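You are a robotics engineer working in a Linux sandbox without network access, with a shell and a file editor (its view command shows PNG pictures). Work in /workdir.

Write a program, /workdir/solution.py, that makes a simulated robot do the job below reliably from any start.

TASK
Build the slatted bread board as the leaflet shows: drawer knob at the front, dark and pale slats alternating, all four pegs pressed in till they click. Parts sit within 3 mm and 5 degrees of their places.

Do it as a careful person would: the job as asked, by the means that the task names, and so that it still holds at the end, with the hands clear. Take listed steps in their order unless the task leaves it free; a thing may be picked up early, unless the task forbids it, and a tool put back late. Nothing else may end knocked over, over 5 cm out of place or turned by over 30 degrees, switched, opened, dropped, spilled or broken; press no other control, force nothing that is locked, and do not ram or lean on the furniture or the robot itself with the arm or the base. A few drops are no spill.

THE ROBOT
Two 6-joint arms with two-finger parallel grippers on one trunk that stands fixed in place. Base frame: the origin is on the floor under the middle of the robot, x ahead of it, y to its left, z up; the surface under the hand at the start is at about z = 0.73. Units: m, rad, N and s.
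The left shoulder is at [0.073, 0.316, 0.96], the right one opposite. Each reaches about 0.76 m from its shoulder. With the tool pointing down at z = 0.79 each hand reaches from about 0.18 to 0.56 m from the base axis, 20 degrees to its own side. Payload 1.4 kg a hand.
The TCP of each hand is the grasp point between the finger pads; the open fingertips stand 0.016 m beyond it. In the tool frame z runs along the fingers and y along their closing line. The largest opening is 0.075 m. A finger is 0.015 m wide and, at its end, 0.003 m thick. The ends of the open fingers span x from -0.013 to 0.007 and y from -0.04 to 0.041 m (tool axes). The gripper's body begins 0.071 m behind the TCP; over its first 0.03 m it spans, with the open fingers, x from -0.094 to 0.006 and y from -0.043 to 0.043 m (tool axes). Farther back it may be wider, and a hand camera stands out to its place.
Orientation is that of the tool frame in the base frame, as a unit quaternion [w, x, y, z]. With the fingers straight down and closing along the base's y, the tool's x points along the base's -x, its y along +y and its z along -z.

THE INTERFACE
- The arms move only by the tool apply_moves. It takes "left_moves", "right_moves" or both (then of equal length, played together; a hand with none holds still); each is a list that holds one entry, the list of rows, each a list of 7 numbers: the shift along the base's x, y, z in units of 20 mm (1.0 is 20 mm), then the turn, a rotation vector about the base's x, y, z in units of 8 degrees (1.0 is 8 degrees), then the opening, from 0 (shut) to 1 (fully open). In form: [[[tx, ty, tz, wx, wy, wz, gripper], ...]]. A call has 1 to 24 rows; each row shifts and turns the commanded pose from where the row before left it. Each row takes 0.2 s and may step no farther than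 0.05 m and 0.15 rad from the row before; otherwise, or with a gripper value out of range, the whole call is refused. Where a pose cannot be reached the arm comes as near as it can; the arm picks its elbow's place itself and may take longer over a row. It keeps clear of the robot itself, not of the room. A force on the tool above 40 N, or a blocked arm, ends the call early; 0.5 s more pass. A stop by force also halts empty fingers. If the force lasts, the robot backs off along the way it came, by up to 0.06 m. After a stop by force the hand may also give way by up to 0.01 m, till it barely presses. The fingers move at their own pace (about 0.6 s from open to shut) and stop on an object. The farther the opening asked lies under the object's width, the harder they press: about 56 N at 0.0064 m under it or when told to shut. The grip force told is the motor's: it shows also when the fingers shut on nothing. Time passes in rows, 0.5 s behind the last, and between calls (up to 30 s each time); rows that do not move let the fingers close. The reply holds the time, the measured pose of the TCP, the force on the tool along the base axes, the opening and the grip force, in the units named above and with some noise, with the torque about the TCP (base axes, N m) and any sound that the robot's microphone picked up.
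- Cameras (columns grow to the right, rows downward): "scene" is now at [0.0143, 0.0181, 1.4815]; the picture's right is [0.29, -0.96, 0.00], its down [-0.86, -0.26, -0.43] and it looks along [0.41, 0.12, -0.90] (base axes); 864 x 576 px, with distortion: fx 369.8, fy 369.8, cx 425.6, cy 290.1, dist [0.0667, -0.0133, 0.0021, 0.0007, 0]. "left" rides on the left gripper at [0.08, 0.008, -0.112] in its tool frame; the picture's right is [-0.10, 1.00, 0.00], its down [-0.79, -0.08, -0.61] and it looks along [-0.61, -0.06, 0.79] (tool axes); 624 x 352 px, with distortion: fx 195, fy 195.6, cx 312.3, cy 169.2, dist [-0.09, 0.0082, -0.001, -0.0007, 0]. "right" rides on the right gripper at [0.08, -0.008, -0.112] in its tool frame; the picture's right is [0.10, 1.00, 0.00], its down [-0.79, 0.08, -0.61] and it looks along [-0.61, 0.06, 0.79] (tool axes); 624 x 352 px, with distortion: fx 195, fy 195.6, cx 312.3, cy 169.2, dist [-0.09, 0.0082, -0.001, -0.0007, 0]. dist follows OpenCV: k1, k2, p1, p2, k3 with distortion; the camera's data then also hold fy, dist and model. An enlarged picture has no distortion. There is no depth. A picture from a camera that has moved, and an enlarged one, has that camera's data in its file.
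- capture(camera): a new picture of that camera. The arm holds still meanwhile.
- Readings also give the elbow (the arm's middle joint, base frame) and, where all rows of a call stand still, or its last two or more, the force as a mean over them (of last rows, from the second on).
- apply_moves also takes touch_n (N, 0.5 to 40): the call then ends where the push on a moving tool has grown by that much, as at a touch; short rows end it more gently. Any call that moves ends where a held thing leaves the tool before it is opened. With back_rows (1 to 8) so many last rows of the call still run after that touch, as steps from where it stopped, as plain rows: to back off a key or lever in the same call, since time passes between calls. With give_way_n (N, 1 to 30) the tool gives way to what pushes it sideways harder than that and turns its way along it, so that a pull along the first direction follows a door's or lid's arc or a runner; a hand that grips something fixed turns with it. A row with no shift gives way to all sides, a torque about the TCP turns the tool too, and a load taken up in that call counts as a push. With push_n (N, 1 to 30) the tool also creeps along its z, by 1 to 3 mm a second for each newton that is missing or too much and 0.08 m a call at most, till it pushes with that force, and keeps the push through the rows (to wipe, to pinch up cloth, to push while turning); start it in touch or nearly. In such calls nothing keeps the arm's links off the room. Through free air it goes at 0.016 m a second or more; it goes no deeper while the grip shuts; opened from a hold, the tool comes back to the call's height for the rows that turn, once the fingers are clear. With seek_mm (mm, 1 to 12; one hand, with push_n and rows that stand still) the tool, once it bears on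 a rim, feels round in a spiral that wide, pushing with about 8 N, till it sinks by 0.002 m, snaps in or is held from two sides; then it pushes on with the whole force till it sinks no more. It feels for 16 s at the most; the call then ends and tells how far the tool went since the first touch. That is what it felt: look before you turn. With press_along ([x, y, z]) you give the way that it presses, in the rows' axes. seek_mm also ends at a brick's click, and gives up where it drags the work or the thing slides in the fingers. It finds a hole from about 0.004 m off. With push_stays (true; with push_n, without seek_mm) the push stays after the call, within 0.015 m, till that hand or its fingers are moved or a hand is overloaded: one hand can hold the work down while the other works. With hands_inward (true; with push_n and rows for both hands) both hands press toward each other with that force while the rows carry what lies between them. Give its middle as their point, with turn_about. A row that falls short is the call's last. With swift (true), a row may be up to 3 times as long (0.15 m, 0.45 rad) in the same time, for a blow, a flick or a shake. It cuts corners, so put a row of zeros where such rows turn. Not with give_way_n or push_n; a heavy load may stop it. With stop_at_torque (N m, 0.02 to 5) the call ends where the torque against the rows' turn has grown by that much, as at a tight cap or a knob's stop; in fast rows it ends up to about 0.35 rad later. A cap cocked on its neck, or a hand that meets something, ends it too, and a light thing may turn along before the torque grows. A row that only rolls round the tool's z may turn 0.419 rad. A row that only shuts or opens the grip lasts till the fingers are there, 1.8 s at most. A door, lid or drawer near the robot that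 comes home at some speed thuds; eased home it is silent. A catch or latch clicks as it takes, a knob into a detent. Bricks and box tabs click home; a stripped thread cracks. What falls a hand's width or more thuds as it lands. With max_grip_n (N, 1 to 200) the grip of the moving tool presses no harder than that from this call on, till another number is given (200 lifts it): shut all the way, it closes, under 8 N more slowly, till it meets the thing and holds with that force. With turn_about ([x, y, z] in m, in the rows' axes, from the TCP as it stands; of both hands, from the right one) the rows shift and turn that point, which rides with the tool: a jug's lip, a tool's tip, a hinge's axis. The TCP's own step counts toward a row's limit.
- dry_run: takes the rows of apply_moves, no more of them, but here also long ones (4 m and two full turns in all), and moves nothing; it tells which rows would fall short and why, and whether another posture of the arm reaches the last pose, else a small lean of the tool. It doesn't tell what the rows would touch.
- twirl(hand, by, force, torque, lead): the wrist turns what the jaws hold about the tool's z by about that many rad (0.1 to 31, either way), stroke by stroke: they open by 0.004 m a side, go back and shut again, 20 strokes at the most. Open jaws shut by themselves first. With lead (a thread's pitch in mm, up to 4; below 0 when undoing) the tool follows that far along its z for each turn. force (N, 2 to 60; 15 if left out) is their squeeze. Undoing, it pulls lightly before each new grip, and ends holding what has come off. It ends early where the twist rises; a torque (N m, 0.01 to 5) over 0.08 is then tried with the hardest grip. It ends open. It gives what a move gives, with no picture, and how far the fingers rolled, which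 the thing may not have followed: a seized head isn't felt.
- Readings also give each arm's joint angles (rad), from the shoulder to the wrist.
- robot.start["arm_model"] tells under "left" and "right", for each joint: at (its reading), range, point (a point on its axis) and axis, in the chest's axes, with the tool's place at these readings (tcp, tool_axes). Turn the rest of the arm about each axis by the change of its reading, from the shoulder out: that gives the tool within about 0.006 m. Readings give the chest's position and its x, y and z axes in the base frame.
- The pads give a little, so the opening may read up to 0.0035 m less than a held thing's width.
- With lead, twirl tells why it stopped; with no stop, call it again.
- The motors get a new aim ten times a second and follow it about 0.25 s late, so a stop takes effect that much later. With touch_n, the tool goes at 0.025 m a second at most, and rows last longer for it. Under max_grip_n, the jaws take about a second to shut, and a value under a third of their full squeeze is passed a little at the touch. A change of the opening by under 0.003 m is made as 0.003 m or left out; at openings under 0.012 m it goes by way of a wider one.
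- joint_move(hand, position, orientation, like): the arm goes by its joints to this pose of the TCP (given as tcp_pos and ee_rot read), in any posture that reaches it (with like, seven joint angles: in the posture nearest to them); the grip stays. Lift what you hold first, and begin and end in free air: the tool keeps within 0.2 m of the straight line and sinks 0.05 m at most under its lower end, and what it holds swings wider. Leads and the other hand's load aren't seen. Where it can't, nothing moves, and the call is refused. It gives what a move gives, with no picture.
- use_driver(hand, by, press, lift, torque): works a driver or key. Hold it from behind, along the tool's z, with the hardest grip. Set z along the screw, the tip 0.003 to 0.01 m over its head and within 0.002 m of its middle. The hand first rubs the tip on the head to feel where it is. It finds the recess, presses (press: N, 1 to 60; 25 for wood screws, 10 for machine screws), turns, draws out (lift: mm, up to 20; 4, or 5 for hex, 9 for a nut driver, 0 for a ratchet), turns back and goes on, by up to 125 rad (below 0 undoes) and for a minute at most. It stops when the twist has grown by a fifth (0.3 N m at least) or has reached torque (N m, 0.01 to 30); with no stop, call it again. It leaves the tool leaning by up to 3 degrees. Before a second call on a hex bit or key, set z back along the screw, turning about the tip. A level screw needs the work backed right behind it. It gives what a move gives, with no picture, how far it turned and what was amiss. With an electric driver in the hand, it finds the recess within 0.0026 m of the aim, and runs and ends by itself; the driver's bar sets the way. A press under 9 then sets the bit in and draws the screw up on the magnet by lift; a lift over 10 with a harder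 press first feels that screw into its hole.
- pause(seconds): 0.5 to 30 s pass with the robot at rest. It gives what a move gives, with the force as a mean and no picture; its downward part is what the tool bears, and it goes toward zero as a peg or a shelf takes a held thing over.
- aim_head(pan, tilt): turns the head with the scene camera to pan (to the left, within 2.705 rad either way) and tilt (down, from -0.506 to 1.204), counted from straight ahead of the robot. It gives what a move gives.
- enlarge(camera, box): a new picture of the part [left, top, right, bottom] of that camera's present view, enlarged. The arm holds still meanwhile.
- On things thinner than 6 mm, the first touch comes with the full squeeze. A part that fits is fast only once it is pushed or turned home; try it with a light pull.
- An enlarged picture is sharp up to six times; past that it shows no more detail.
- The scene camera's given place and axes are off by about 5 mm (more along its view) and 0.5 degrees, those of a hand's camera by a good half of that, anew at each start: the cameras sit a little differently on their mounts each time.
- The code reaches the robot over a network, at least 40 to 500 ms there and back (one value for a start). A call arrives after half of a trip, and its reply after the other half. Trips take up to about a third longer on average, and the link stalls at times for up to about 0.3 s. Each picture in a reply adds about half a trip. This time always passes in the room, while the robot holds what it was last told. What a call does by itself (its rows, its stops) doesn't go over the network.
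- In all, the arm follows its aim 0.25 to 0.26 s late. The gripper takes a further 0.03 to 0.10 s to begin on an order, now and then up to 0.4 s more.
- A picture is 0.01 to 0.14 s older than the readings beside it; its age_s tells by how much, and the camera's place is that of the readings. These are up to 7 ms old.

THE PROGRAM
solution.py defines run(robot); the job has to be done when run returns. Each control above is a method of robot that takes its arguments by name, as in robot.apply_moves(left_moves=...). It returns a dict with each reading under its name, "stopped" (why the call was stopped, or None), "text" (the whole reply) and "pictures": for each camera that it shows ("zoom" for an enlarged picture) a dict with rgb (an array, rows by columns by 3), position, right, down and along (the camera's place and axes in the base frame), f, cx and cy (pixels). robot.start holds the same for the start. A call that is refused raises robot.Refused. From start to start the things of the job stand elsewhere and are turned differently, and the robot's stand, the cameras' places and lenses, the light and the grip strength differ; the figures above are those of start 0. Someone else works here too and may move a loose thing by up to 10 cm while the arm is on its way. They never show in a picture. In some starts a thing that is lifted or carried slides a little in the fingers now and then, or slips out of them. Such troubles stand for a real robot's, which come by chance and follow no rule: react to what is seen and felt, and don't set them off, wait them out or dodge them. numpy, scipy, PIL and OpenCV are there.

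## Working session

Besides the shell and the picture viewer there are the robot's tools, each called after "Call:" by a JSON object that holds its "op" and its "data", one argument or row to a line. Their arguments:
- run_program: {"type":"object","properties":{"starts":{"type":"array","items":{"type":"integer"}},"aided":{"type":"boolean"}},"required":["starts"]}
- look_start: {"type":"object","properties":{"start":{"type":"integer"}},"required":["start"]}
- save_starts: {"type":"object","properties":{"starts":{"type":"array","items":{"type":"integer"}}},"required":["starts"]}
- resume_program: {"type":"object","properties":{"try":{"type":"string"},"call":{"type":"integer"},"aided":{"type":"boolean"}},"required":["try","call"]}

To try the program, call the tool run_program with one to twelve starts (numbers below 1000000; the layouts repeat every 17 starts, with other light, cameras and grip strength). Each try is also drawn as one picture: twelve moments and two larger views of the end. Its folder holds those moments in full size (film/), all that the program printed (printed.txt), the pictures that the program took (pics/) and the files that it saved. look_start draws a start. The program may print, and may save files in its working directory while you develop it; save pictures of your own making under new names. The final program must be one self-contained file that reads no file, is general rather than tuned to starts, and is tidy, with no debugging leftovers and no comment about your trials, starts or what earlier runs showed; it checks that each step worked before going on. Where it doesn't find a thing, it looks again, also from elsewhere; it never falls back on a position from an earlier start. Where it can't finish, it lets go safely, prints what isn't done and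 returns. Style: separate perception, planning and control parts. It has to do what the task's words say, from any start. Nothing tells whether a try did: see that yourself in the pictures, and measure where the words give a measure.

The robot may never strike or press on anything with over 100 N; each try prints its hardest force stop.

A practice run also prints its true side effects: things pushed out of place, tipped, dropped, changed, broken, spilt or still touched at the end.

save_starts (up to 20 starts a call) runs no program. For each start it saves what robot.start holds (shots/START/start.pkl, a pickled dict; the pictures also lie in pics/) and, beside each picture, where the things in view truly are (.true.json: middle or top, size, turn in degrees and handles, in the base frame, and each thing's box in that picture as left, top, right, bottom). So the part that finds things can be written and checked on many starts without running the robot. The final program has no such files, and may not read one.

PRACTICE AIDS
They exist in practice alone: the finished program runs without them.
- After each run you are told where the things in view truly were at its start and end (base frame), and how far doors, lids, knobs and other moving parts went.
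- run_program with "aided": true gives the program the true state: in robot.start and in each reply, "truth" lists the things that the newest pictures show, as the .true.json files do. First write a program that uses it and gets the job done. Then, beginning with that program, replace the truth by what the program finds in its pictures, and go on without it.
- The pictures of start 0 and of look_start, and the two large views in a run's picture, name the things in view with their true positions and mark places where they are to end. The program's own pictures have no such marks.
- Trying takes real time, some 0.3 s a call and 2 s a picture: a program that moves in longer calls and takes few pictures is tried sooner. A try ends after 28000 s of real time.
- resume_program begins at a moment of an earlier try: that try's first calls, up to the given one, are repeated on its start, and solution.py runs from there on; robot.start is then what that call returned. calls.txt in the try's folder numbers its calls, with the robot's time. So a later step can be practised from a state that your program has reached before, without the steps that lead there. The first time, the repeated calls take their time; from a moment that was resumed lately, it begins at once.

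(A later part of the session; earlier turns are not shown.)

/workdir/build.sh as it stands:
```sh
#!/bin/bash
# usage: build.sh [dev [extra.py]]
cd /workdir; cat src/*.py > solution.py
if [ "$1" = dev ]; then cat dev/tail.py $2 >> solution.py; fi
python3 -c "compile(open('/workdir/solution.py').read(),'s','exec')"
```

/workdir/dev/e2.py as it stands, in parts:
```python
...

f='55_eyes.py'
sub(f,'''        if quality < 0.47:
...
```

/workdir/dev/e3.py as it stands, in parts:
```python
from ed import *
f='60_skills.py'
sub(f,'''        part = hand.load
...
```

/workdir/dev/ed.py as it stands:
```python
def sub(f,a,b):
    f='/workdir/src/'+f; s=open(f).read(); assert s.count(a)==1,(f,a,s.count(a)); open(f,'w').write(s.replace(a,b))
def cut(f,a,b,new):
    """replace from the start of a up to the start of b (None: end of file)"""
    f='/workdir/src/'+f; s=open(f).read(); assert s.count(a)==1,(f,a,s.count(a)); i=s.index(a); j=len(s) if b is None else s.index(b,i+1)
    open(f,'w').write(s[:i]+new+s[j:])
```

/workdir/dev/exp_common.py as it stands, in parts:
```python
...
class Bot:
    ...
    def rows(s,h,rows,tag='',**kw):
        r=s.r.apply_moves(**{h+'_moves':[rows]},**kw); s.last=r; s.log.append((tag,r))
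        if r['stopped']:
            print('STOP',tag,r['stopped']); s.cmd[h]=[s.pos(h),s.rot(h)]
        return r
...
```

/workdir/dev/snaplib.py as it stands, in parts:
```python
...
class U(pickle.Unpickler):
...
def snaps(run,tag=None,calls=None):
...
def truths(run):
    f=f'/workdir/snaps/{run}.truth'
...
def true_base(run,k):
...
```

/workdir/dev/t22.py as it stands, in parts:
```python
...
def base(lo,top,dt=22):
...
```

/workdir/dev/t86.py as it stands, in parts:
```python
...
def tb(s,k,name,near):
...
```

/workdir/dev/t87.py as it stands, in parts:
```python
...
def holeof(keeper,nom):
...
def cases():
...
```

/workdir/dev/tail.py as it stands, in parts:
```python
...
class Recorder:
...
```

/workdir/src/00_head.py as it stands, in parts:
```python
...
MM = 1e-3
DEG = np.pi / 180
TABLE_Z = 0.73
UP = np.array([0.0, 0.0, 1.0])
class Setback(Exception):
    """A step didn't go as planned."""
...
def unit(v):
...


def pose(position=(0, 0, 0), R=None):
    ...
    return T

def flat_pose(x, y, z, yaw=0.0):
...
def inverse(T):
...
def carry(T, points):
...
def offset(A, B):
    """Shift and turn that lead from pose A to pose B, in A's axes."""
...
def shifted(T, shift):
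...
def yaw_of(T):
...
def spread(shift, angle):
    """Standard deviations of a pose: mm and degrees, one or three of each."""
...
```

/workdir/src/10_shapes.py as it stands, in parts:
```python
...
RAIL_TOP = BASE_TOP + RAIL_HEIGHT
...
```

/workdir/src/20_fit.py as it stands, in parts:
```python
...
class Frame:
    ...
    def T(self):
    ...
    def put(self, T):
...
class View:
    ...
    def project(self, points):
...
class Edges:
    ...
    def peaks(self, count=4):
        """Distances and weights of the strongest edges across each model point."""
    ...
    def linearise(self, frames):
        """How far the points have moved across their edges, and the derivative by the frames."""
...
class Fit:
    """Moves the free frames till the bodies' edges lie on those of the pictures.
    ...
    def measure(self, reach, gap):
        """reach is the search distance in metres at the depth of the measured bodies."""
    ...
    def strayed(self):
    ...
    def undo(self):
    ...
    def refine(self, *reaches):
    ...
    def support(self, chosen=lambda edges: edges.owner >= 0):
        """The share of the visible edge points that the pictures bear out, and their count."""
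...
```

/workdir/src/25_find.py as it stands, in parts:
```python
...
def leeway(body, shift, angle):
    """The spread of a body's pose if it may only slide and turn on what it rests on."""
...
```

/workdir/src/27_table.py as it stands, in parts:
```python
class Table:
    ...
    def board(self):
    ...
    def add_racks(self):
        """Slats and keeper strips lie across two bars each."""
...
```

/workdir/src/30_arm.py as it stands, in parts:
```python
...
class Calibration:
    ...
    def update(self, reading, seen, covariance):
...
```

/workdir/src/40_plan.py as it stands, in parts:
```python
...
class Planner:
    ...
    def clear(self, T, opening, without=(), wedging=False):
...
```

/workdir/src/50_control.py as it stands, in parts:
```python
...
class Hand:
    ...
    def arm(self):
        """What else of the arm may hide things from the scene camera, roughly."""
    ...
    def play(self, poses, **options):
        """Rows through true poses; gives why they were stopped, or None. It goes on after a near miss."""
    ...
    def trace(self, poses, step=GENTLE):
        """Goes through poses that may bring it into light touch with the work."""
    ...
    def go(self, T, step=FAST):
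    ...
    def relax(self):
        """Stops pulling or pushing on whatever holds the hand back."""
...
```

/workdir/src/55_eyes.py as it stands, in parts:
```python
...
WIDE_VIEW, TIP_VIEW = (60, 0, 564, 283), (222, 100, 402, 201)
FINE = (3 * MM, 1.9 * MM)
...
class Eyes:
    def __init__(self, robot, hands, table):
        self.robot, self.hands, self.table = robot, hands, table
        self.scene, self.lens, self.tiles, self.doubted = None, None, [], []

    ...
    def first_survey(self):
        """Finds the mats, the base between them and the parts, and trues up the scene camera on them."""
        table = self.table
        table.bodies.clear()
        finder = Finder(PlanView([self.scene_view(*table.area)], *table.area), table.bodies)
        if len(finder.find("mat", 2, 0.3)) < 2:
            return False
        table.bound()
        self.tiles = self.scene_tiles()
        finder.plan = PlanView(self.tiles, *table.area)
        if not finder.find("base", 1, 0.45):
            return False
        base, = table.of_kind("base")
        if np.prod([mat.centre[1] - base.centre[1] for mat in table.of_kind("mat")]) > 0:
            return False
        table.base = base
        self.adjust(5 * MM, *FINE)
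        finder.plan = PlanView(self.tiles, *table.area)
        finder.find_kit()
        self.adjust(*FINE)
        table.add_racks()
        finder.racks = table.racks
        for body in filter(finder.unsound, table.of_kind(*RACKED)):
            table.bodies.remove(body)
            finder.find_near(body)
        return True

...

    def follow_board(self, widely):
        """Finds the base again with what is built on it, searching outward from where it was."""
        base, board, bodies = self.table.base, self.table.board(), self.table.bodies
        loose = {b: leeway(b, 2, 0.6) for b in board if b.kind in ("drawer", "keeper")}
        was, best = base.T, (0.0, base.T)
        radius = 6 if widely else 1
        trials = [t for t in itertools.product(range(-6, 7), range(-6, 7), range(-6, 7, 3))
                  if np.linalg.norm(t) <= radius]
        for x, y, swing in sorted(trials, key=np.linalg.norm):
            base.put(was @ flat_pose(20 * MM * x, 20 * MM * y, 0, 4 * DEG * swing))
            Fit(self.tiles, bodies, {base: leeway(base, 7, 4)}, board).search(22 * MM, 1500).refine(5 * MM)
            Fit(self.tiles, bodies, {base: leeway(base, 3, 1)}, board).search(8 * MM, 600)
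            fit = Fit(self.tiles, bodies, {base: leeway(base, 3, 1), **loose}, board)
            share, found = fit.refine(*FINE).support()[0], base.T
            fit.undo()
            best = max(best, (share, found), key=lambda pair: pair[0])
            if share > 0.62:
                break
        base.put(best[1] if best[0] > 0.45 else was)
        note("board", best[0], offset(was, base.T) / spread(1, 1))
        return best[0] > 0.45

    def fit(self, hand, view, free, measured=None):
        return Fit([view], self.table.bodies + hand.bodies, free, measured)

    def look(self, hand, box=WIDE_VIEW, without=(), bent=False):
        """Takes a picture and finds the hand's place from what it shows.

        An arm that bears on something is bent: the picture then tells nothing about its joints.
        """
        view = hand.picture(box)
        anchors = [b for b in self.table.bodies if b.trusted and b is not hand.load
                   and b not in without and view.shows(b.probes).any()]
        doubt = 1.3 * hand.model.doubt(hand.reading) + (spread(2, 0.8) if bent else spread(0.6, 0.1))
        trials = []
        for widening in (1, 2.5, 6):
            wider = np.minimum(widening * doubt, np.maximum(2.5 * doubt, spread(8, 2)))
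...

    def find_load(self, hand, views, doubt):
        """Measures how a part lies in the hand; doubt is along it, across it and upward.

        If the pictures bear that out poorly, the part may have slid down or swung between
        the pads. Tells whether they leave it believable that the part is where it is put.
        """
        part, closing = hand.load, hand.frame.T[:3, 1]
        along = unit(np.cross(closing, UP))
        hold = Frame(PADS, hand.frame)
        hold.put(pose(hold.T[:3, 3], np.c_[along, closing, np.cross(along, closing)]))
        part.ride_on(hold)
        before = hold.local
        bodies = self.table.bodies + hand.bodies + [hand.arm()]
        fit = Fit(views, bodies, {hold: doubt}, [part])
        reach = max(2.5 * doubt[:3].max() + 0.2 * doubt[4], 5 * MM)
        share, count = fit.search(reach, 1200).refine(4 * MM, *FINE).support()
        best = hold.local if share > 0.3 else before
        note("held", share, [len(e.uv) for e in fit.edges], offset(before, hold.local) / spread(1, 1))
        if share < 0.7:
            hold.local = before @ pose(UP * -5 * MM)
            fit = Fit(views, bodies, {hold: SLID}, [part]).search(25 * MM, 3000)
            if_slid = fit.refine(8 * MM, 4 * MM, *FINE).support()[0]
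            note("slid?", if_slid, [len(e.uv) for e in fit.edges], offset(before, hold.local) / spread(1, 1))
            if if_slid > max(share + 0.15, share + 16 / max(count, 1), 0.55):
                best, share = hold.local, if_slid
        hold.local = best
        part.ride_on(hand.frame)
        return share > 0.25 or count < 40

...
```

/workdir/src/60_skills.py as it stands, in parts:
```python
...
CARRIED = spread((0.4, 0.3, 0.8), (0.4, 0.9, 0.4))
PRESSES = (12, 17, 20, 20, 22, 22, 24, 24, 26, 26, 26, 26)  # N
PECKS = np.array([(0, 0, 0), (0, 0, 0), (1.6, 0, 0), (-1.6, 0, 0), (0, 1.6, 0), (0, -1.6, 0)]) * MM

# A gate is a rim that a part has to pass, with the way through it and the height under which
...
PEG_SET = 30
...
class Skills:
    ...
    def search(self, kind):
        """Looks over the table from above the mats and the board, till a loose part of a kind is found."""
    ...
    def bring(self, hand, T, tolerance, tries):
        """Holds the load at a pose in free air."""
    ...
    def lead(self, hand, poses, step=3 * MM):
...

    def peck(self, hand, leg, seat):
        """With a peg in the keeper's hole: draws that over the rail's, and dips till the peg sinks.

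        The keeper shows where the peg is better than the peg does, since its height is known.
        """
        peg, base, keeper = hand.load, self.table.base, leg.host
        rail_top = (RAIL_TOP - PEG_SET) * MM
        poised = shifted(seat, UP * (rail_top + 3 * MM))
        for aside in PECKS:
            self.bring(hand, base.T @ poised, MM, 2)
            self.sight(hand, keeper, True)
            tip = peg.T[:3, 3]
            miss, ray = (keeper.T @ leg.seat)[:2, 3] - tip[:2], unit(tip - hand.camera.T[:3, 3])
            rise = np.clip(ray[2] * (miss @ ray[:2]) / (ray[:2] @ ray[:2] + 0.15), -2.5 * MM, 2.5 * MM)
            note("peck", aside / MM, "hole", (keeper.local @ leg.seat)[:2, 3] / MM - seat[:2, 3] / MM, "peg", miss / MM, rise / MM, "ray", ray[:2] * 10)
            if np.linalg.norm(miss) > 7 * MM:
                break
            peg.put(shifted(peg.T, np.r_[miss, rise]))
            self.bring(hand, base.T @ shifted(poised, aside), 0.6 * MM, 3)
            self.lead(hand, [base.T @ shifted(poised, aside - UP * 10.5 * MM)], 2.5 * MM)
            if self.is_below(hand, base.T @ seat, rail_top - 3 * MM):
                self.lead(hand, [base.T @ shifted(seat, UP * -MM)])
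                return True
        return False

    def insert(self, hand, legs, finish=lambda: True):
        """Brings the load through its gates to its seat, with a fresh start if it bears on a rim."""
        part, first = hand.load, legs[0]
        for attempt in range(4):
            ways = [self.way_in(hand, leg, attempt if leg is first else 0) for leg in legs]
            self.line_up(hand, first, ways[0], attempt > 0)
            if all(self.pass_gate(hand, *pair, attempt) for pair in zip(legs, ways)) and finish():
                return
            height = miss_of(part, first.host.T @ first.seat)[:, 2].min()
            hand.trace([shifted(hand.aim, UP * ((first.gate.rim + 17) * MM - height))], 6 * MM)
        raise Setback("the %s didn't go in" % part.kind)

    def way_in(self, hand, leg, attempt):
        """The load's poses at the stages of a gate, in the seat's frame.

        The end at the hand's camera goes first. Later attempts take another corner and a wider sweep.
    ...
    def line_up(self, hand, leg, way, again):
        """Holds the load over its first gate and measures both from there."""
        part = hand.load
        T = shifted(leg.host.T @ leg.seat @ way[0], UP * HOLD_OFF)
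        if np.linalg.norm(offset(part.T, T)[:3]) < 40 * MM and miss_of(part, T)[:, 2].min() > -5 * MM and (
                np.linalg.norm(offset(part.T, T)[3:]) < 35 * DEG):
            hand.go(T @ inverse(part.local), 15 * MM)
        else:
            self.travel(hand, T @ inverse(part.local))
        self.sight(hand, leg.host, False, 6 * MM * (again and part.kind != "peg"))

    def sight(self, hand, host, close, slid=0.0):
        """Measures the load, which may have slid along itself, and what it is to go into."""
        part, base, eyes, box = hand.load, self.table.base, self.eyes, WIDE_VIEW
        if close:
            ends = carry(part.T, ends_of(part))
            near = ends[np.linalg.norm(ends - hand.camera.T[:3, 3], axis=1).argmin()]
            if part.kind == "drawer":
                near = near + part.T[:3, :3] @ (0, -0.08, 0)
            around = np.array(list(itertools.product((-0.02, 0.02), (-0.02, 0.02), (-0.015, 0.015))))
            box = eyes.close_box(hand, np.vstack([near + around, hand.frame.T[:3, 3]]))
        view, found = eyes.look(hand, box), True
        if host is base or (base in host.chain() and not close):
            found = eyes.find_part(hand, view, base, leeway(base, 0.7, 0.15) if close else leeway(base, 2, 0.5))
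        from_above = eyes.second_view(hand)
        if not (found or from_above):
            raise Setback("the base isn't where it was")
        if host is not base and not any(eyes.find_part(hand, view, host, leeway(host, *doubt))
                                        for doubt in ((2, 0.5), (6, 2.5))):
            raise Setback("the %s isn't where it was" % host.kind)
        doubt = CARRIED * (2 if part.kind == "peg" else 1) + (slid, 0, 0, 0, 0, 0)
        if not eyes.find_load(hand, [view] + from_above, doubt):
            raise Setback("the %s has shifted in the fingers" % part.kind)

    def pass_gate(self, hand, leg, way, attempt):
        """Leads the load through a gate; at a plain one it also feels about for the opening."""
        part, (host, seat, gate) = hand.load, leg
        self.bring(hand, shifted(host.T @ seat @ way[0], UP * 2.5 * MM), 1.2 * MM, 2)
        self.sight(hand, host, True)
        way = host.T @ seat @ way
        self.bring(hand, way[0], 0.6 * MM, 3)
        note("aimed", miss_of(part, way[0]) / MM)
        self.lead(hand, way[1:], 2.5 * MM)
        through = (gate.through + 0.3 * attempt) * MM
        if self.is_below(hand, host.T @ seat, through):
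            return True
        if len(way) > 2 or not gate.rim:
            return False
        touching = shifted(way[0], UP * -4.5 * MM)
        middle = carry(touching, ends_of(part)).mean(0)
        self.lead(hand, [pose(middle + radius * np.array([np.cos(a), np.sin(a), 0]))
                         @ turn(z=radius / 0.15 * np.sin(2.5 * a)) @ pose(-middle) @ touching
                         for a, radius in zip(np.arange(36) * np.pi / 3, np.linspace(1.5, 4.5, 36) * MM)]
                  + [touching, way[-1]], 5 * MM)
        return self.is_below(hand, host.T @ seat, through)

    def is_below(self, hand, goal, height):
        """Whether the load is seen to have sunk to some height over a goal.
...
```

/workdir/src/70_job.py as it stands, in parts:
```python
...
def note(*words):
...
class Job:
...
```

```bash
cd /workdir/dev && cat > x3.py <<'E'
# saves one snapshot as the state for a resumed experiment: x3.py RUN CALL TAG
from snaplib import *
run,k,tag=sys.argv[1],int(sys.argv[2]),sys.argv[3]
d=[d for kk,name,d in U(open(f'/workdir/snaps/{run}.pkl','rb')).load() if kk==k and name==tag][0]
S,L=pickle.load(open(f'/workdir/runs/{run}/log.pkl','rb'))
d['start']=S; d['lens']=[r for n,kw,r in L if n=='capture'][0]['pictures']['scene']
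d['replies']={side:[r for n,kw,r in L[:k] if side+'_moves' in kw][-1] for side in('left','right')}
d['end']=L[-1][2].get('truth')
pickle.dump(d,open('/workdir/tmp/state.pkl','wb')); print(os.path.getsize('/workdir/tmp/state.pkl'))
E
python x3.py 013_start59 526 find_load
cat > resume.py <<'E'


class _U(pickle.Unpickler):
    def find_class(s, m, n):
        return globals()[n] if m == "lib" else super().find_class(m, n)


def run(robot):
    d = _U(open("/workdir/tmp/state.pkl", "rb")).load()
    rec = Recorder(robot); rec.start = d["start"]; t0 = time.time()
    job = Job(rec)
    job.table.__dict__.update(d["table"].__dict__)
    job.hands[:] = d["hands"]
    for h in job.hands:
        h.robot, h.reply = rec, d["replies"][h.side]
    for v in d["tiles"] + [v for a in d["args"] if isinstance(a, list) for v in a if isinstance(v, View)]:
        v.image = cv2.GaussianBlur(v.rgb.astype(np.float32), (0, 0), 0.7)
    job.eyes.tiles, job.eyes.scene, job.eyes.lens = d["tiles"], d["scene"], d["lens"]
    job.eyes.board_seen = job.table.base.T
    job.done, job.checked = d["done"], d["checked"]
    try:
        EXP(job, d)
    except Exception:
        note(traceback.format_exc()); print(traceback.format_exc()[-300:])
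    finally:
        pickle.dump((d["start"], _LOG), open("log.pkl", "wb"))
        print("real %.0f" % (time.time() - t0))


def true_peg(job, near):
    ts = [t for t in _LOG[-1][2].get("truth", []) if t["name"] == "locking peg"]
    t = min(ts, key=lambda t: np.linalg.norm(np.array(t["centre"]) - near), default=None)
    return "none" if t is None else "%s t%d" % ((np.array(t["centre"]) * 1e3).round(), t["tilt"])
E
cat > ex_seek.py <<'E'


def EXP(job, d):
    hand, views, doubt = d["args"]; sk = job.skills; base = job.table.base; peg = hand.load
    seat = flat_pose(88 * MM, 98 * MM, PEG_SET * MM, yaw_of(inverse(base.T) @ peg.T))
    poised = shifted(seat, UP * 21 * MM); near = peg.centre
    for off in ((-3, 0), (3, 0), (0, 3), (0, -3), (2, 2), (-2, -2)):
        sk.bring(hand, base.T @ shifted(poised, np.r_[off, 0] * MM), 0.6 * MM, 3)
        job.robot.enlarge(camera=hand.side, box=list(WIDE_VIEW))
        note("OFF", off, "before", true_peg(job, near)); t = _CLOCK[0]
        stop = hand.play([hand.aim] * 4, push_n=8, seek_mm=5, press_along=[0, 0, -1])
        note("after", true_peg(job, near), "%.1f s" % (_CLOCK[0] - t), stop, hand.reply["text"][:400].replace("\n", " | "))
        hand.relax(); hand.go(shifted(hand.aim, UP * ((base.T @ poised)[2, 3] - peg.T[2, 3])), 5 * MM)
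E
cat resume.py ex_seek.py > _x.py; cd .. && ./build.sh dev dev/_x.py; ls -d runs/013_start59
```

```text
9434549
runs/013_start59
```

Call:
{"op": "resume_program", "data": {
  "try": "013_start59",
  "call": 526,
  "aided": true
}}

```text
start 59: the program ran to its end; ended at 929 s after 21 calls; force stops 0; side effects: crumb peg is still touched; picture: runs/014_start59/film.png
truly, at the start (base frame, m): bread board base middle [0.436, 0.058, 0.741], turned -88.0 degrees; notched rail middle [0.259, 0.01, 0.752], turned 1.0 degrees; notched rail middle [0.354, -0.172, 0.755], turned -95.0 degrees; back rail middle [0.548, 0.42, 0.755], turned -90.0 degrees; crumb drawer middle [0.343, -0.303, 0.755], turned -95.0 degrees; dark slat middle [0.258, 0.42, 0.752], turned -90.0 degrees; pale slat middle [0.422, 0.42, 0.752], turned -90.0 degrees; dark slat middle [0.299, 0.42, 0.752], turned -90.0 degrees; pale slat middle [0.34, 0.42, 0.752], turned -90.0 degrees; dark slat middle [0.381, 0.42, 0.752], turned -90.0 degrees; pale slat middle [0.504, 0.42, 0.752], turned -90.0 degrees; dark slat middle [0.463, 0.42, 0.752], turned -90.0 degrees; keeper strip middle [0.495, -0.245, 0.75], turned -5.0 degrees; keeper strip middle [0.545, -0.249, 0.75], turned -5.0 degrees; locking peg middle [0.28, 0.26, 0.769], turned -90.0 degrees; locking peg middle [0.35, 0.26, 0.769], turned -90.0 degrees
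truly, at the end (base frame, m): bread board base middle [0.4, 0.066, 0.741], turned -91.0 degrees; notched rail middle [0.398, -0.022, 0.761], turned 90.0 degrees; notched rail middle [0.402, 0.155, 0.761], turned -91.0 degrees; back rail middle [0.502, 0.065, 0.761], turned 89.0 degrees; crumb drawer middle [0.381, 0.065, 0.761], turned -90.0 degrees; dark slat middle [0.478, 0.066, 0.772], turned 89.0 degrees; pale slat middle [0.4, 0.067, 0.772], turned -91.0 degrees; dark slat middle [0.322, 0.068, 0.772], turned 89.0 degrees; pale slat middle [0.452, 0.067, 0.772], turned 89.0 degrees; dark slat middle [0.426, 0.067, 0.772], turned -91.0 degrees; pale slat middle [0.348, 0.068, 0.772], turned -91.0 degrees; dark slat middle [0.374, 0.068, 0.772], turned -91.0 degrees; keeper strip middle [0.385, -0.014, 0.783], turned 92.0 degrees; keeper strip middle [0.401, 0.156, 0.782], turned 89.0 degrees; locking peg middle [0.485, -0.012, 0.809], turned 161.0 degrees; locking peg middle [0.35, 0.26, 0.769], turned -90.0 degrees
t.local, ends_of(part)), tolerance, tries)
    ~~~~~~~~~~~^^^^^^^^^^^^^^^^^^^^^^^^^^^^^^^^^^^^^^^^^^^^^^^^^^^^^^^^^^^^^^^^^^^^^^^^^^^^^
  File "solution.py", line 1686, in settle
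    raise Setback("something holds the %s hand back" % self.side)
<run_path>.Setback: something holds the left hand back

real 395
```

```bash
cd /workdir; r=$(ls -t runs | head -1); echo $r; cut -c1-520 runs/$r/notes.txt
```

```text
014_start59
3 862 OFF [-3  0] before [495. -20. 811.] t0
4 878 STOP stopped in row 4 (left hand): it sank and bears again, or is held from two sides; the comm
4 878 after [495. -23. 791.] t4 15.8 s stopped in row 4 (left hand): it sank and bears again, or is held from two sides; the commanded pose is now the measured one time_s: 877.5 | left_tcp_pos: [0.4907, -0.0168, 0.8157] | left_ee_rot: [0.294, 0.256, 0.92, -0.043] | left_wrist_force: [0.1, 1.1, 2.5] | left_mean force: [0.51, 0.37, 7.72] | left_torque: [0.0, 0.02, 0.0] | left_width: 0.0144 | left_finger_force: 52.9 | left_joint angles: [0.672, 0.798, 0.0, 1.445, 0.312, 1.716, 0.084] | left_elbow: [0.223, 0.17, 1.1441
10 884 OFF [3 0] before [492. -24. 810.] t4
11 902 after [495. -25. 809.] t6 18.0 s None time_s: 902.0 | left_tcp_pos: [0.4967, -0.0134, 0.8302] | left_ee_rot: [0.261, 0.256, 0.927, -0.085] | left_wrist_force: [-2.7, -0.3, 10.4] | left_mean force: [0.76, -0.09, 8.55] | left_torque: [-0.14, 0.01, 0.02] | left_width: 0.0146 | left_finger_force: 53.4 | left_joint angles: [0.623, 0.806, 0.0, 1.347, 0.431, 1.59, 0.079] | left_elbow: [0.2309, 0.1772, 1.1428] | right_tcp_pos: [0.3263, -0.3007, 1.1633] | right_ee_
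17 908 OFF [0 3] before [490. -15. 809.] t11
18 925 after [488. -13. 809.] t10 17.8 s None time_s: 925.4 | left_tcp_pos: [0.488, -0.0044, 0.8298] | left_ee_rot: [0.265, 0.257, 0.928, -0.054] | left_wrist_force: [2.9, -2.6, 10.4] | left_mean force: [1.43, -1.07, 8.5] | left_torque: [-0.13, -0.19, 0.04] | left_width: 0.0146 | left_finger_force: 53.1 | left_joint angles: [0.641, 0.77, 0.0, 1.412, 0.417, 1.658, 0.075] | left_elbow: [0.223, 0.178, 1.1491] | right_tcp_pos: [0.3263, -0.3007, 1.1632] | right_ee_rot:
21 929 Traceback (most recent call last):
  File "solution.py", line 2794, in run
    EXP(job, d)
    ~~~^^^^^^^^
  File "solution.py", line 2813, in EXP
    sk.bring(hand, base.T @ shifted(poised, np.r_[off, 0] * MM), 0.6 * MM, 3)
    ~~~~~~~~^^^^^^^^^^^^^^^^^^^^^^^^^^^^^^^^^^^^^^^^^^^^^^^^^^^^^^^^^^^^^^^^^
  File "solution.py", line 2197, in bring
    hand.settle(T @ inverse(part.local), carry(part.local, ends_of(part)), tolerance, tries)
    ~~~~~~~~~~~^^^^^^^^^^^^^^^^^^^^^^^^^^^^^^^^^^^^^^^^^^^^^^^^^^^^^^^^^^^^^^^^^^^^^^^^^^^^^
  File "solution.py", line 1686, in settle
    raise Setback("something holds the %s hand back" % self.side)
<run_path>.Setback: something holds the left hand back
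```

```bash
cd /workdir/dev && cat > t89.py <<'E'
# residuals of each long edge of the board in the last scene picture, in mm along the base's x
from snaplib import *
import glob,collections
R=collections.defaultdict(list)
for f in sorted(glob.glob('../snaps/fb_*.pkl')):
    run=os.path.basename(f)[:-4]; S=list(snaps(run))
    n=lambda q,k:sum(b.kind==k for b in q.table.board())
    pre=[q for q in S if n(q,'keeper')==0 and n(q,'pale')==3]; post=[q for q in S if n(q,'peg')==4]
    if not pre or not post: continue
    for tag,s in (('pre',pre[-1]),('post',post[-1])):
        base=s.table.base; base.put(pre[-1].after)
        for b in s.table.board():
            if b.kind=='keeper': b.local=flat_pose(np.sign(b.local[0,3])*0.088,0,RAIL_TOP*MM,0 if b.local[0,0]>0 else np.pi)
        fit=Fit(s.tiles,s.table.bodies,{base:leeway(base,1,1)},s.table.board()); fit.measure(1.9*MM,5)
        D=collections.defaultdict(list)
        for e in fit.edges:
            dist,w=e.peaks(); J=e.linearise([base])[1][:,0]*MM; k=np.argmax(w*np.exp(-0.5*(dist/3)**2),1); d=dist[np.arange(len(k)),k]; w=w[np.arange(len(k)),k]
            for i in np.flatnonzero((np.abs(J)>1.2)):
                b=e.bodies[e.owner[i]]; p=carry(inverse(base.T)@b.T,e.local[i])*1e3; h=(inverse(base.T)@b.T)[:3,:3]@e.heading[i]
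                if b.kind=='peg': key=('peg',int(np.sign(p[0])*88),int(np.sign(J[i]*(e.uv[i]-e.view.project(b.T[:3,3]+UP*(p[2]*MM+TABLE_Z-b.T[2,3]))[0])@e.normal[i])),'')
                elif np.abs(h).max()>0.999: key=(b.kind,int(round(p[0])),int(round(p[2])) if abs(h[1])>0.9 else 0,'xyz'[np.abs(h).argmax()])
                else: continue
                D[key].append(d[i]/J[i] if w[i]>0.3 else np.nan)
        for key,v in D.items():
            v=np.array(v)
            if len(v)>=6: R[(tag,)+key].append((np.nanmedian(v) if np.isfinite(v).sum()>3 else np.nan,np.isfinite(v).mean(),len(v)))
for key in sorted(R):
    v=np.array(R[key])
    if len(v)>5: print(key,len(v),'med %.2f sd %.2f found %.2f n %d'%(np.nanmedian(v[:,0]),np.nanstd(v[:,0]),v[:,1].mean(),v[:,2].mean()))
E
python t89.py 2>&1 | grep -v Warn
```

```text
('post', 'drawer', -75, 31, 'y') 9 med 0.19 sd 0.92 found 0.99 n 10
('post', 'drawer', -73, 15, 'y') 7 med 0.84 sd 1.06 found 0.91 n 10
('post', 'keeper', -100, 57, 'y') 14 med 0.51 sd 0.25 found 1.00 n 59
('post', 'keeper', -76, 48, 'y') 13 med 0.33 sd 0.25 found 0.81 n 34
('post', 'keeper', -76, 57, 'y') 10 med 0.17 sd 0.23 found 1.00 n 19
('post', 'keeper', 76, 48, 'y') 9 med 0.84 sd 0.15 found 0.97 n 26
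('post', 'keeper', 76, 57, 'y') 12 med 0.75 sd 0.29 found 0.97 n 26
('post', 'keeper', 100, 57, 'y') 12 med 0.92 sd 0.23 found 0.79 n 60
('post', 'peg', -88, -1, '') 14 med 0.49 sd 0.27 found 0.99 n 22
('post', 'peg', -88, 1, '') 14 med 0.08 sd 0.28 found 1.00 n 26
('post', 'peg', 88, -1, '') 14 med 0.65 sd 0.24 found 0.97 n 25
('post', 'peg', 88, 1, '') 14 med 0.27 sd 0.26 found 1.00 n 23
('post', 'rail', -100, 0, 'z') 14 med 0.30 sd 0.25 found 1.00 n 11
('post', 'rail', -76, 0, 'z') 9 med 0.24 sd 0.36 found 0.90 n 13
('post', 'rail', -76, 48, 'y') 11 med 0.48 sd 0.49 found 0.76 n 21
('post', 'rail', 76, 0, 'z') 6 med -0.37 sd 0.42 found 0.98 n 10
('post', 'rail', 76, 48, 'y') 8 med 0.93 sd 0.39 found 0.96 n 15
('post', 'rail', 100, 0, 'z') 13 med 1.84 sd 1.29 found 0.74 n 11
('pre', 'drawer', -75, 31, 'y') 6 med -0.10 sd 0.35 found 0.97 n 13
('pre', 'drawer', -73, 15, 'y') 6 med 0.88 sd 1.04 found 0.90 n 11
('pre', 'pale', -94, 48, 'y') 13 med 0.08 sd 0.16 found 1.00 n 12
('pre', 'pale', 94, 48, 'y') 12 med -0.19 sd 0.20 found 1.00 n 12
('pre', 'rail', -100, 0, 'z') 13 med -0.00 sd 0.28 found 1.00 n 12
('pre', 'rail', -100, 48, 'y') 13 med -0.16 sd 0.12 found 1.00 n 60
('pre', 'rail', -76, 0, 'z') 13 med -0.11 sd 0.30 found 0.99 n 27
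('pre', 'rail', 76, 0, 'z') 13 med 0.65 sd 0.46 found 0.99 n 24
('pre', 'rail', 76, 48, 'y') 6 med 0.36 sd 0.36 found 1.00 n 31
('pre', 'rail', 100, 0, 'z') 13 med 0.26 sd 1.08 found 0.63 n 12
('pre', 'rail', 100, 48, 'y') 11 med -0.16 sd 0.21 found 0.99 n 60
```

```bash
cd /workdir/dev && cat > _t.py <<'E'
from t87 import *
M=[]
for s in cases():
    peg=s.hand.load; base=s.table.base; h=carry(base.T,np.r_[(holeof(s.keeper,s.nom)+s.nom)*MM,0.05])
    closing=s.hand.frame.T[:3,1]; along=unit(np.cross(closing,UP)); along*=np.sign(along@(peg.T[:3,3]-s.hand.camera.T[:3,3]))
    m=(h-peg.T[:3,3])*1e3; p,t=tb(s,s.k,'locking peg',s.nom)
    M.append((m@along,m@closing,carry(inverse(base.T),peg.centre)[2]*1e3-p[2],np.degrees(np.arccos(min(peg.T[2,2],1))),t['tilt']))
M=np.array(M); print(M.T.round(1)); print(M.mean(0).round(2),M.std(0).round(2))
E
python _t.py
```

```text
[[-1.5 -1.6 -3.4  0.7 -3.5 -2.8 -1.7 -2.5 -1.4 -4.1  0.   1.8 -2.4 -1.4 -0.3  0.2  0.5 -2.1 -1.6 -1.7 -1.9 -2.4  0.5 -0.4 -1.5 -2.2  0.1 -3.7 -3.5 -0.3 -2.1 -1.9 -0.3
  -1.7 -2.7 -1.6 -2.1 -1.8 -0.4 -1. ]
 [-0.7 -0.6  0.1  0.1 -0.1  0.3 -0.1 -0.4  0.1  0.1  0.1 -0.1 -0.2 -0.7  0.3  0.3  0.5 -0.3  1.   1.3  0.4  0.7 -1.  -0.1  0.2 -0.1 -0.2 -0.1  0.6  0.1  0.5  0.8 -0.2
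   0.  -0.   0.1 -0.   0.7 -0.4 -0.2]
 [ 0.4 -0.3 -1.6  1.4 -1.6 -1.5 -0.6 -1.1 -0.4 -2.   0.7  3.4  0.2  0.4  0.3  1.5  2.7 -0.9  1.   1.  -0.3 -1.4  0.4  0.8 -0.4 -0.5  0.6 -0.9 -2.2  0.2  0.   0.1  1.4
  -0.8 -1.4  0.1  0.1  0.3  3.1  1.8]
 [ 0.   0.   0.   0.   0.   0.   0.   0.   0.   0.   0.   0.   0.   0.   0.   0.   0.   0.   0.   0.   0.   0.   0.   2.8  0.   0.   0.   0.   0.   0.   0.   0.   0.
   0.   0.   2.4  0.   0.   0.   0. ]
 [ 1.   1.   0.   0.   0.   1.   1.   0.   1.   1.   1.   1.   1.   0.   1.   1.   1.   0.   0.   1.   0.   0.   1.   1.   1.   0.   1.   1.   0.   1.   0.   0.   1.
   0.   1.   0.   1.   1.   1.   1. ]]
[-1.5   0.08  0.11  0.13  0.62] [1.31 0.46 1.29 0.56 0.48]
```

```bash
cd /workdir/dev && cat > _t.py <<'E'
from snaplib import *
import glob
for f in sorted(glob.glob('../snaps/pk_*.pkl')):
    run=os.path.basename(f)[3:-4]; T=truths(run); out=[]; first=False
    for l in open(f'/workdir/runs/{run}/notes.txt'):
        w=l.split()
        if 'MOVE' in l and 'peg' in l: out.append('|'+w[3][0]+w[4][0]+w[6][0]+w[-1][:2])
        if ' aimed ' in l: first=True
        if ' peck ' in l:
            k=int(w[0]); c=[t for t in T[k] if t['name']=='locking peg' and 0.8<t['centre'][2]<0.82] or [t for t in T[k-1] if t['name']=='locking peg' and 0.8<t['centre'][2]<0.82]
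            out.append(('*' if first else '')+(str(int(c[0]['tilt'])) if c else '?')); first=False
    if out: print(run,' '.join(out))
E
python _t.py
```

```text
012_start35 |brl25 *1 |bll15 *1 |frl15 *? |fll95 |fll50 *? |fll50 |fll50 |fll60 |fll55
012_start36 |brl30 *0 |bll15 *? |frl50 |frl50 |frl50 |frl95 |frl50 *0 |fll85 |fll50 *?
012_start37 |brl30 *0 |bll15 *1 |frl20 *? |fll15 *? ? ?
012_start38 |brl15 *1 |bll15 *0 |frl15 *? |fll15 *? ?
012_start39 |brl30 *1 |bll15 *1 |frl15 *? |fll95 |fll50 *?
012_start41 |brl20 *1 |bll15 *? |frl85 |frl50 *1 |fll10 |fll50 *?
012_start43 |brl25 *1 |bll15 *0 *1 4 |bll15 |bll15 *?
012_start44 |brl30 *? |bll75 |bll50 *1 |frl75 |frl50 *1 |fll55 |fll50 *?
012_start45 |brr25 *2 |bll20 *0 |frl20 *? ? |fll85 |fll50 *?
012_start50 |brl85 |brl50 *0 |bll65 |bll50 *1 |frl10 |frr50 *? |fll85 |fll50 *? |fll15 *?
013_start52 |brl25 *0 |bll15 *0 1 |frl15 *? |fll95 |fll50 *?
013_start55 |brl20 *1 3 5 11 13
013_start56 |brl35 *1 |bll15 *0 1 |frl20 *? |fll95 |fll50 *?
013_start57 |brl30 *1 |bll15 *0 1 |frl20 *? |fll75 |fll50 *?
013_start59 |brl30 *0 |bll15 *0 1 4 6
013_start60 |brl25 *0 |bll15 *1 2 |frl15 *? ? ? |fll10 |fll50 *?
013_start64 |brr35 *2 |bll20 *0 |frl25 *? |fll30 *?
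013_start65 |brl25 *1 |bll15 *1 |frl15 *? |fll15 *?
013_start66 |brl35 *2 1 |bll50 *? |frl85 |frl50 *1 |fll85 |fll50 *?
```

```bash
cd /workdir/dev && cat ed.py && cat > _e.py <<'E'
from ed import *
S='60_skills.py'
sub(S,'''PECKS = np.array([(0, 0, 0), (0, 0, 0), (1.6, 0, 0), (-1.6, 0, 0), (0, 1.6, 0), (0, -1.6, 0)]) * MM
''','''# Where a peg feels for the rail's hole under the keeper, along the base's x and y
PECKS = np.array([(0.3, 0), (0.3, 0), (1.7, 0), (-1.1, 0), (0.3, 1.3), (0.3, -1.3), (0.3, 0), (3, 0), (-2.5, 0),
                  (1.5, 1.2), (-1, -1.2), (1.5, -1.2), (-1, 1.2), (4.5, 0), (-4, 0)]) * MM
POISE, PEG_PLAY = 4.5 * MM, 0.5 * MM
''')
cut(S,'    def peck(self','    def insert(self','''    def peck(self, hand, leg, seat):
        """With a peg in the keeper's hole: draws that over the rail's, and dips till the peg sinks.

        The keeper shows where the peg is better than the peg does, since its height is known.
        """
        peg, keeper, goal = hand.load, leg.host, self.table.base.T @ seat
        axes, rail_top = self.table.base.T[:2, :2], (RAIL_TOP - PEG_SET) * MM
        pinned = any(abs(b.local[0, 3] - seat[0, 3]) < 10 * MM for b in self.table.board() if b.kind == "peg")
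        aim, gaps, play = pose((*peg.T[:2, 3], goal[2, 3] + rail_top + POISE), goal), [], np.zeros(2)
        for aside in PECKS:
            self.bring(hand, aim, MM, 2)
            for _ in range(2):
                from_above = self.sight(hand, keeper, True)[1:]
                gaps.append((keeper.T @ leg.seat - peg.T)[:2, 3])
                if np.linalg.norm(gaps[0]) > 7 * MM or np.linalg.norm(gaps[-1] - gaps[0]) > 4 * MM:
                    return False
                self.eyes.refit(hand, from_above, keeper)
                hole, before = (keeper.local @ leg.seat - seat)[:2, 3], peg.T[:2, 3]
                step = axes @ ((aside - hole - play) * (1, 0.3 if pinned else 1))
                note("peck", aside / MM, "hole", hole / MM, "gap", gaps[-1] / MM, "play", play / MM)
                if np.linalg.norm(step) < 0.7 * MM:
                    break
                aim[:2, 3] = before + step
                self.bring(hand, aim, 0.5 * MM, 3)
                play = play + (peg.T[:2, 3] - before) @ axes
                play *= PEG_PLAY / max(np.linalg.norm(play), PEG_PLAY)
            if self.dip(hand) and self.is_below(hand, goal, rail_top - 2 * MM):
                self.lead(hand, [pose((*peg.T[:2, 3], goal[2, 3] - MM), goal)])
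                return True
            aim[2, 3] = np.clip(peg.T[2, 3] - goal[2, 3] - rail_top, -2.5 * MM, 2.5 * MM) + goal[2, 3] + rail_top + POISE
        return False

    def dip(self, hand):
        """Lowers a peg in short steps for as long as it follows; harder pushes would swing it in the fingers."""
        heights = []
        for step in (4, 2.5, 2.5, 2.5):
            hand.trace([shifted(hand.aim, UP * -step * MM)], 2.5 * MM)
            heights.append(hand.load.T[2, 3])
            lag = heights[-1] - heights[0] + 2.2 * MM * (len(heights) - 1)
            note("dip", (hand.load.T[:3, 3] - self.table.base.T[:3, 3]) @ self.table.base.T[:3, :3] / MM, lag / MM, hand.reply[hand.side + "_wrist_force"])
            if lag > 1.6 * MM:
                return False
        return True

''')
sub(S,'''        self.sight(hand, leg.host, False, 6 * MM * (again and part.kind != "peg"))

    def sight(self, hand, host, close, slid=0.0):
        """Measures the load, which may have slid along itself, and what it is to go into."""
''','''        self.gauge(hand, self.sight(hand, leg.host, False), 6 * MM * (again and part.kind != "peg"))

    def sight(self, hand, host, close):
        """Measures what the load is to go into; gives the hand's picture and, if it is of use, the scene's."""
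''')
sub(S,'''        doubt = CARRIED * (2 if part.kind == "peg" else 1) + (slid, 0, 0, 0, 0, 0)
        if not eyes.find_load(hand, [view] + from_above, doubt):
            raise Setback("the %s has shifted in the fingers" % part.kind)
''','''        return [view] + from_above

    def gauge(self, hand, views, slid=0.0):
        """Measures the load, which may have slid along itself."""
        kind = hand.load.kind
        if not self.eyes.find_load(hand, views, CARRIED * (2 if kind == "peg" else 1) + (slid, 0, 0, 0, 0, 0)):
            raise Setback("the %s has shifted in the fingers" % kind)
''')
sub(S,'''        self.sight(hand, host, True)
        way =''','''        self.gauge(hand, self.sight(hand, host, True))
        way =''')
Y='55_eyes.py'
sub(Y,'''    def find_load(self, hand''','''    def refit(self, hand, views, part):
        """Measures a part of the board in pictures where a hand and its arm may hide some of it."""
        fit = Fit(views, self.table.bodies + hand.bodies + [hand.arm()], {part: leeway(part, 1.5, 0.5)}, [part])
        share = fit.search(6 * MM, 400).refine(4 * MM, *FINE).support()[0]
        note("refit", fit.support(), fit.strayed()[[0, 1, 5]] / spread(1, 1)[[0, 1, 5]])
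        if share < 0.5:
            fit.undo()

    def find_load(self, hand''')
E
python _e.py; grep -n "def board" -A8 ../src/27_table.py; cat ../src/27_table.py
```

```text
def sub(f,a,b):
    f='/workdir/src/'+f; s=open(f).read(); assert s.count(a)==1,(f,a,s.count(a)); open(f,'w').write(s.replace(a,b))
def cut(f,a,b,new):
    """replace from the start of a up to the start of b (None: end of file)"""
    f='/workdir/src/'+f; s=open(f).read(); assert s.count(a)==1,(f,a,s.count(a)); i=s.index(a); j=len(s) if b is None else s.index(b,i+1)
    open(f,'w').write(s[:i]+new+s[j:])
20:    def board(self):
21-        return [b for b in self.bodies if self.base in b.chain()]
22-
23-    def obstacles(self):
24-        return self.bodies + self.racks
25-
26-    def bound(self):
27-        """Keeps the work over the mats and the kit: a wall or the leaflet may stand beyond them."""
28-        mats = np.vstack([mat.corners for mat in self.of_kind("mat")])[:, :2]
class Table:
    """What is known to be on the table."""

    CELL = 4 * MM

    def __init__(self):
        self.bodies, self.racks, self.lost, self.base = [], [], [], None
        self.area = np.array([0.12, -0.75]), np.array([0.8, 0.8])
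        self.fence = -0.45, 1.0, 0.7  # to the right, to the left and ahead

    def of_kind(self, *kinds):
        return [b for b in self.bodies if b.kind in kinds]

    def loose(self, *kinds):
        return [b for b in self.of_kind(*kinds) if b.parent is None]

    def nearest(self, kind, point):
        return min(self.of_kind(kind), key=lambda b: np.linalg.norm(b.centre - point))

    def board(self):
        return [b for b in self.bodies if self.base in b.chain()]

    def obstacles(self):
        return self.bodies + self.racks

    def bound(self):
        """Keeps the work over the mats and the kit: a wall or the leaflet may stand beyond them."""
        mats = np.vstack([mat.corners for mat in self.of_kind("mat")])[:, :2]
        things = np.vstack([body.corners for body in self.bodies])[:, :2]
        self.area = mats.min(0) - (0.08, 0.1), mats.max(0) + (0.08, 0.1)
        low = np.minimum(mats.min(0) - 0.09, things.min(0) - 0.04)
        high = np.maximum(mats.max(0) + (0.1, 0.15), things.max(0) + 0.04)
        self.fence = min(low[1], -0.42), max(high[1], 0.6), high[0]

    def add_racks(self):
        """Slats and keeper strips lie across two bars each."""
        for kinds in (("dark", "pale"), ("keeper",)):
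            parts = [b for b in self.of_kind(*kinds) if on_rack(b)]
            if not parts:
                continue
            heading = np.median([(yaw_of(b.T) + np.pi / 2) % np.pi - np.pi / 2 for b in parts])
            across, along = (np.array([b.T[:2, 3] for b in parts]) @ rotation(UP * heading)[:2, :2]).T
            shape = Shape()
            for y in np.median(along) / MM + np.array([-60, 60]):
                shape.box((across.min() / MM - 24, across.max() / MM + 24), (y - 5, y + 5), (-8, 0), "pale")
            self.racks.append(Body("rack", flat_pose(0, 0, RACK_Z, heading), shape=shape))

    def cells(self, xy):
        low, high = self.area
        return tuple(np.moveaxis(np.rint((np.clip(xy, low, high) - low) / self.CELL).astype(int), -1, 0))

    def floor_plan(self, part):
        """The height of what a part could be put on, and where something else is in the way."""
        size = np.array(self.cells(self.area[1])) + 1
        levels, blocked = np.full(size, TABLE_Z, np.float32), np.ones(size, np.uint8)

        def draw(picture, points, value):
            outline = np.array(self.cells(points[:, :2]), np.int32).T[:, ::-1].copy()
            cv2.fillConvexPoly(picture, cv2.convexHull(outline), float(value))

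        mats = np.vstack([mat.corners for mat in self.of_kind("mat")])
        for shift in (-0.02, 0.0):
            draw(blocked, mats + (shift, 0, 0), 0)
        for body in self.obstacles():
            for k, piece in enumerate(body.shape.pieces if body is not part else ()):
                points = carry(body.T, piece)
                if body.kind in ("mat", "base") and k == 0:
                    draw(levels, points, points[:, 2].max())
                elif np.ptp(piece[:, 2]) > 1.2 * MM:
                    draw(blocked, points, 1)
        return levels, blocked > 0
```

```bash
cd /workdir/dev && cat > _e.py <<'E'
from ed import *
Y='55_eyes.py'
cut(Y,'    def follow_board(self','    def fit(self, hand','''    def follow_board(self, widely):
        """Finds the base again with what is built on it: as last seen, or outward from where it is thought to be."""
        base, board = self.table.base, self.table.board()
        unsettled = "keeper" if any(b.kind == "dark" for b in board) else "drawer"
        loose = [b for b in board if b.kind == unsettled]
        firm = [b for b in board if b not in loose]
        was = base.T
        base.put(self.board_seen)
        best = self.try_board(loose, 0.025)
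        trials = [t for t in itertools.product(range(-6, 7), range(-6, 7), range(-6, 7, 3))
                  if np.linalg.norm(t) <= (6 if widely else 1)]
        for x, y, swing in sorted(trials, key=np.linalg.norm):
            base.put(was @ flat_pose(20 * MM * x, 20 * MM * y, 0, 4 * DEG * swing))
            Fit(self.tiles, self.table.bodies, {base: leeway(base, 7, 4)}, firm).search(22 * MM, 1500).refine(5 * MM)
            Fit(self.tiles, self.table.bodies, {base: leeway(base, 3, 1)}, firm).search(8 * MM, 600)
            best = max(best, self.try_board(loose), key=lambda pair: pair[0])
            if best[0] > 0.64:
                break
        base.put(best[1] if best[0] > 0.45 else was)
        note("board", best[0], offset(was, base.T) / spread(1, 1), offset(self.board_seen, base.T)[[0, 1, 5]] / spread(1, 1)[[0, 1, 5]])
        self.board_seen = base.T
        return best[0] > 0.45

    def try_board(self, loose, bonus=0.0):
        """How well the pictures bear out the board about where it is put, and where just it is then."""
        base, bodies = self.table.base, self.table.bodies
        searches = [Fit(self.tiles, bodies, {b: leeway(b, 2, 0.6)}, [b]).search(8 * MM, 400) for b in loose]
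        free = {b: leeway(b, 1.5, 0.5) for b in [base] + loose}
        fit = Fit(self.tiles, bodies, free, self.table.board())
        share, found = fit.refine(*FINE).support()[0], base.T
        for each in [fit] + searches:
            each.undo()
        note("try", share)
        return share + bonus, found

''')
sub(Y,'''self.scene, self.lens, self.tiles, self.doubted = None, None, [], []''','''self.scene, self.lens, self.board_seen = None, None, None
        self.tiles, self.doubted = [], []''')
sub(Y,'''        table.add_racks()
''','''        self.board_seen = base.T
        table.add_racks()
''')
E
python _e.py; cd ..; ./build.sh; cd dev; head -12 lib.py; cat > t90.py <<'E'
from snaplib import *
import glob,time
import lib
out=[]
def note(*w): out.append(w)
lib.note=note; lib.Eyes.follow_board.__globals__['note']=note
for f in sorted(glob.glob('../snaps/fb_*.pkl'))[int(sys.argv[1])::2]:
    run=os.path.basename(f)[3:-4]; rows=[]; seen=None
    for s in snaps('fb_'+run):
        s.eyes.board_seen=s.table.base.T if seen is None else seen; out.clear(); t=time.time()
        s.eyes.follow_board(*s.args); seen=s.table.base.T; B=true_base(run,s.k); c=np.array(B['centre'][:2])
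        rows.append((s.k,len(s.table.board()),(s.after[:2,3]-c)*1e3,(seen[:2,3]-c)*1e3,[round(w[1],2) for w in out if w[0]=='try'][:4],time.time()-t,c))
    last=rows[-1][6]; rows=[r for r in rows if np.linalg.norm(r[6]-last)<0.02]
    m=np.median([r[3] for r in rows],0)
    for r in rows:
        if max(np.abs(r[2]-m).max(),np.abs(r[3]-m).max())>1.3: print(run,r[0],r[1],'old',(r[2]-m).round(1),'new',(r[3]-m).round(1),r[4])
    print(run,'rms old %.2f new %.2f'%tuple(np.sqrt(np.mean([(r[i]-m)**2 for r in rows])) for i in(2,3)),'t %.1f'%np.mean([r[5] for r in rows]),flush=True)
E
(python t90.py 0 > ../tmp/o0 2>&1 &  python t90.py 1 > ../tmp/o1 2>&1; wait); cat ../tmp/o0 ../tmp/o1
```

```text
import glob,os,pickle,json,time,sys
os.environ.setdefault('OMP_NUM_THREADS','1'); os.environ.setdefault('OPENBLAS_NUM_THREADS','1')
for _f in sorted(glob.glob('/workdir/src/*.py')): exec(compile(open(_f).read(),_f,'exec'))
np.set_printoptions(precision=2,suppress=True,linewidth=170)
def draw(fit,k=0,sc=2):
    e=fit.edges[k]; im=cv2.resize(e.view.rgb[:,:,::-1],None,fx=sc,fy=sc,interpolation=cv2.INTER_CUBIC)
    d,w=e.peaks(); mv=e.linearise([])[0]
    ok=((np.abs(d-mv[:,None])<2.2*e.noise[:,None])&(w>0.3)).any(1)
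    for uv,o in zip(e.uv+mv[:,None]*e.normal,ok):
        cv2.circle(im,tuple(np.round(((uv+0.5)*sc-0.5)*8).astype(int)),10,(0,255,0) if o else (255,0,255),-1,cv2.LINE_AA,3)
    return im
def grid(ims,nc):
012_start34 158 3 old [-0.2 -4.7] new [-0.1 -0.5] [np.float64(0.2), np.float64(0.78)]
012_start34 162 1 old [ 0.  -2.6] new [ 0.1 -0. ] [np.float64(0.78), np.float64(0.68)]
012_start34 229 3 old [-8.8  0.6] new [-0.5  0.1] [np.float64(0.8), np.float64(0.8)]
012_start34 rms old 3.00 new 0.30 t 0.4
012_start36 118 3 old [ 0.1 -1.3] new [ 0.1 -1.4] [np.float64(0.08), np.float64(0.71)]
012_start36 rms old 0.33 new 0.32 t 0.8
012_start38 591 14 old [-0.1 -1.3] new [-0.  0.] [np.float64(0.86), np.float64(0.86)]
012_start38 595 13 old [-0.  -1.7] new [0.  3.7] [np.float64(0.91), np.float64(0.93)]
012_start38 613 14 old [-0.1 -1.8] new [0.  3.3] [np.float64(0.82), np.float64(0.83)]
012_start38 617 13 old [-0. -4.] new [0.  3.7] [np.float64(0.95), np.float64(0.94)]
012_start38 635 13 old [-0.1 -1.6] new [-0.1  1.1] [np.float64(0.79), np.float64(0.79)]
012_start38 rms old 0.79 new 0.93 t 0.8
012_start41 rms old 0.26 new 0.23 t 2.1
012_start44 rms old 0.49 new 0.49 t 0.5
012_start47 rms old 0.43 new 0.42 t 0.5
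013_start51 rms old 0.36 new 0.36 t 0.5
013_start54 rms old 0.45 new 0.45 t 0.6
013_start56 rms old 0.33 new 0.31 t 0.5
013_start59 rms old 0.32 new 0.32 t 0.5
013_start63 rms old 0.19 new 0.19 t 0.6
013_start65 rms old 0.27 new 0.25 t 0.5
012_start35 rms old 0.19 new 0.18 t 0.9
012_start37 119 3 old [-0.1 -1.4] new [-0.1 -1.4] [np.float64(0.08), np.float64(0.71)]
012_start37 rms old 0.41 new 0.41 t 0.5
012_start39 rms old 0.30 new 0.31 t 0.9
012_start43 rms old 0.24 new 0.21 t 0.7
012_start45 rms old 0.37 new 0.43 t 0.6
012_start50 rms old 0.30 new 0.29 t 0.6
013_start52 175 5 old [ 1.4 -0. ] new [ 1.4 -0. ] [np.float64(0.89), np.float64(0.89)]
013_start52 rms old 0.58 new 0.54 t 0.6
013_start55 539 14 old [0.  3.2] new [0.2 0. ] [np.float64(0.85), np.float64(0.86)]
013_start55 rms old 0.70 new 0.17 t 0.7
013_start57 rms old 0.39 new 0.37 t 0.5
013_start60 rms old 0.27 new 0.24 t 0.5
013_start64 rms old 0.15 new 0.14 t 0.5
013_start66 rms old 0.30 new 0.29 t 0.7
```

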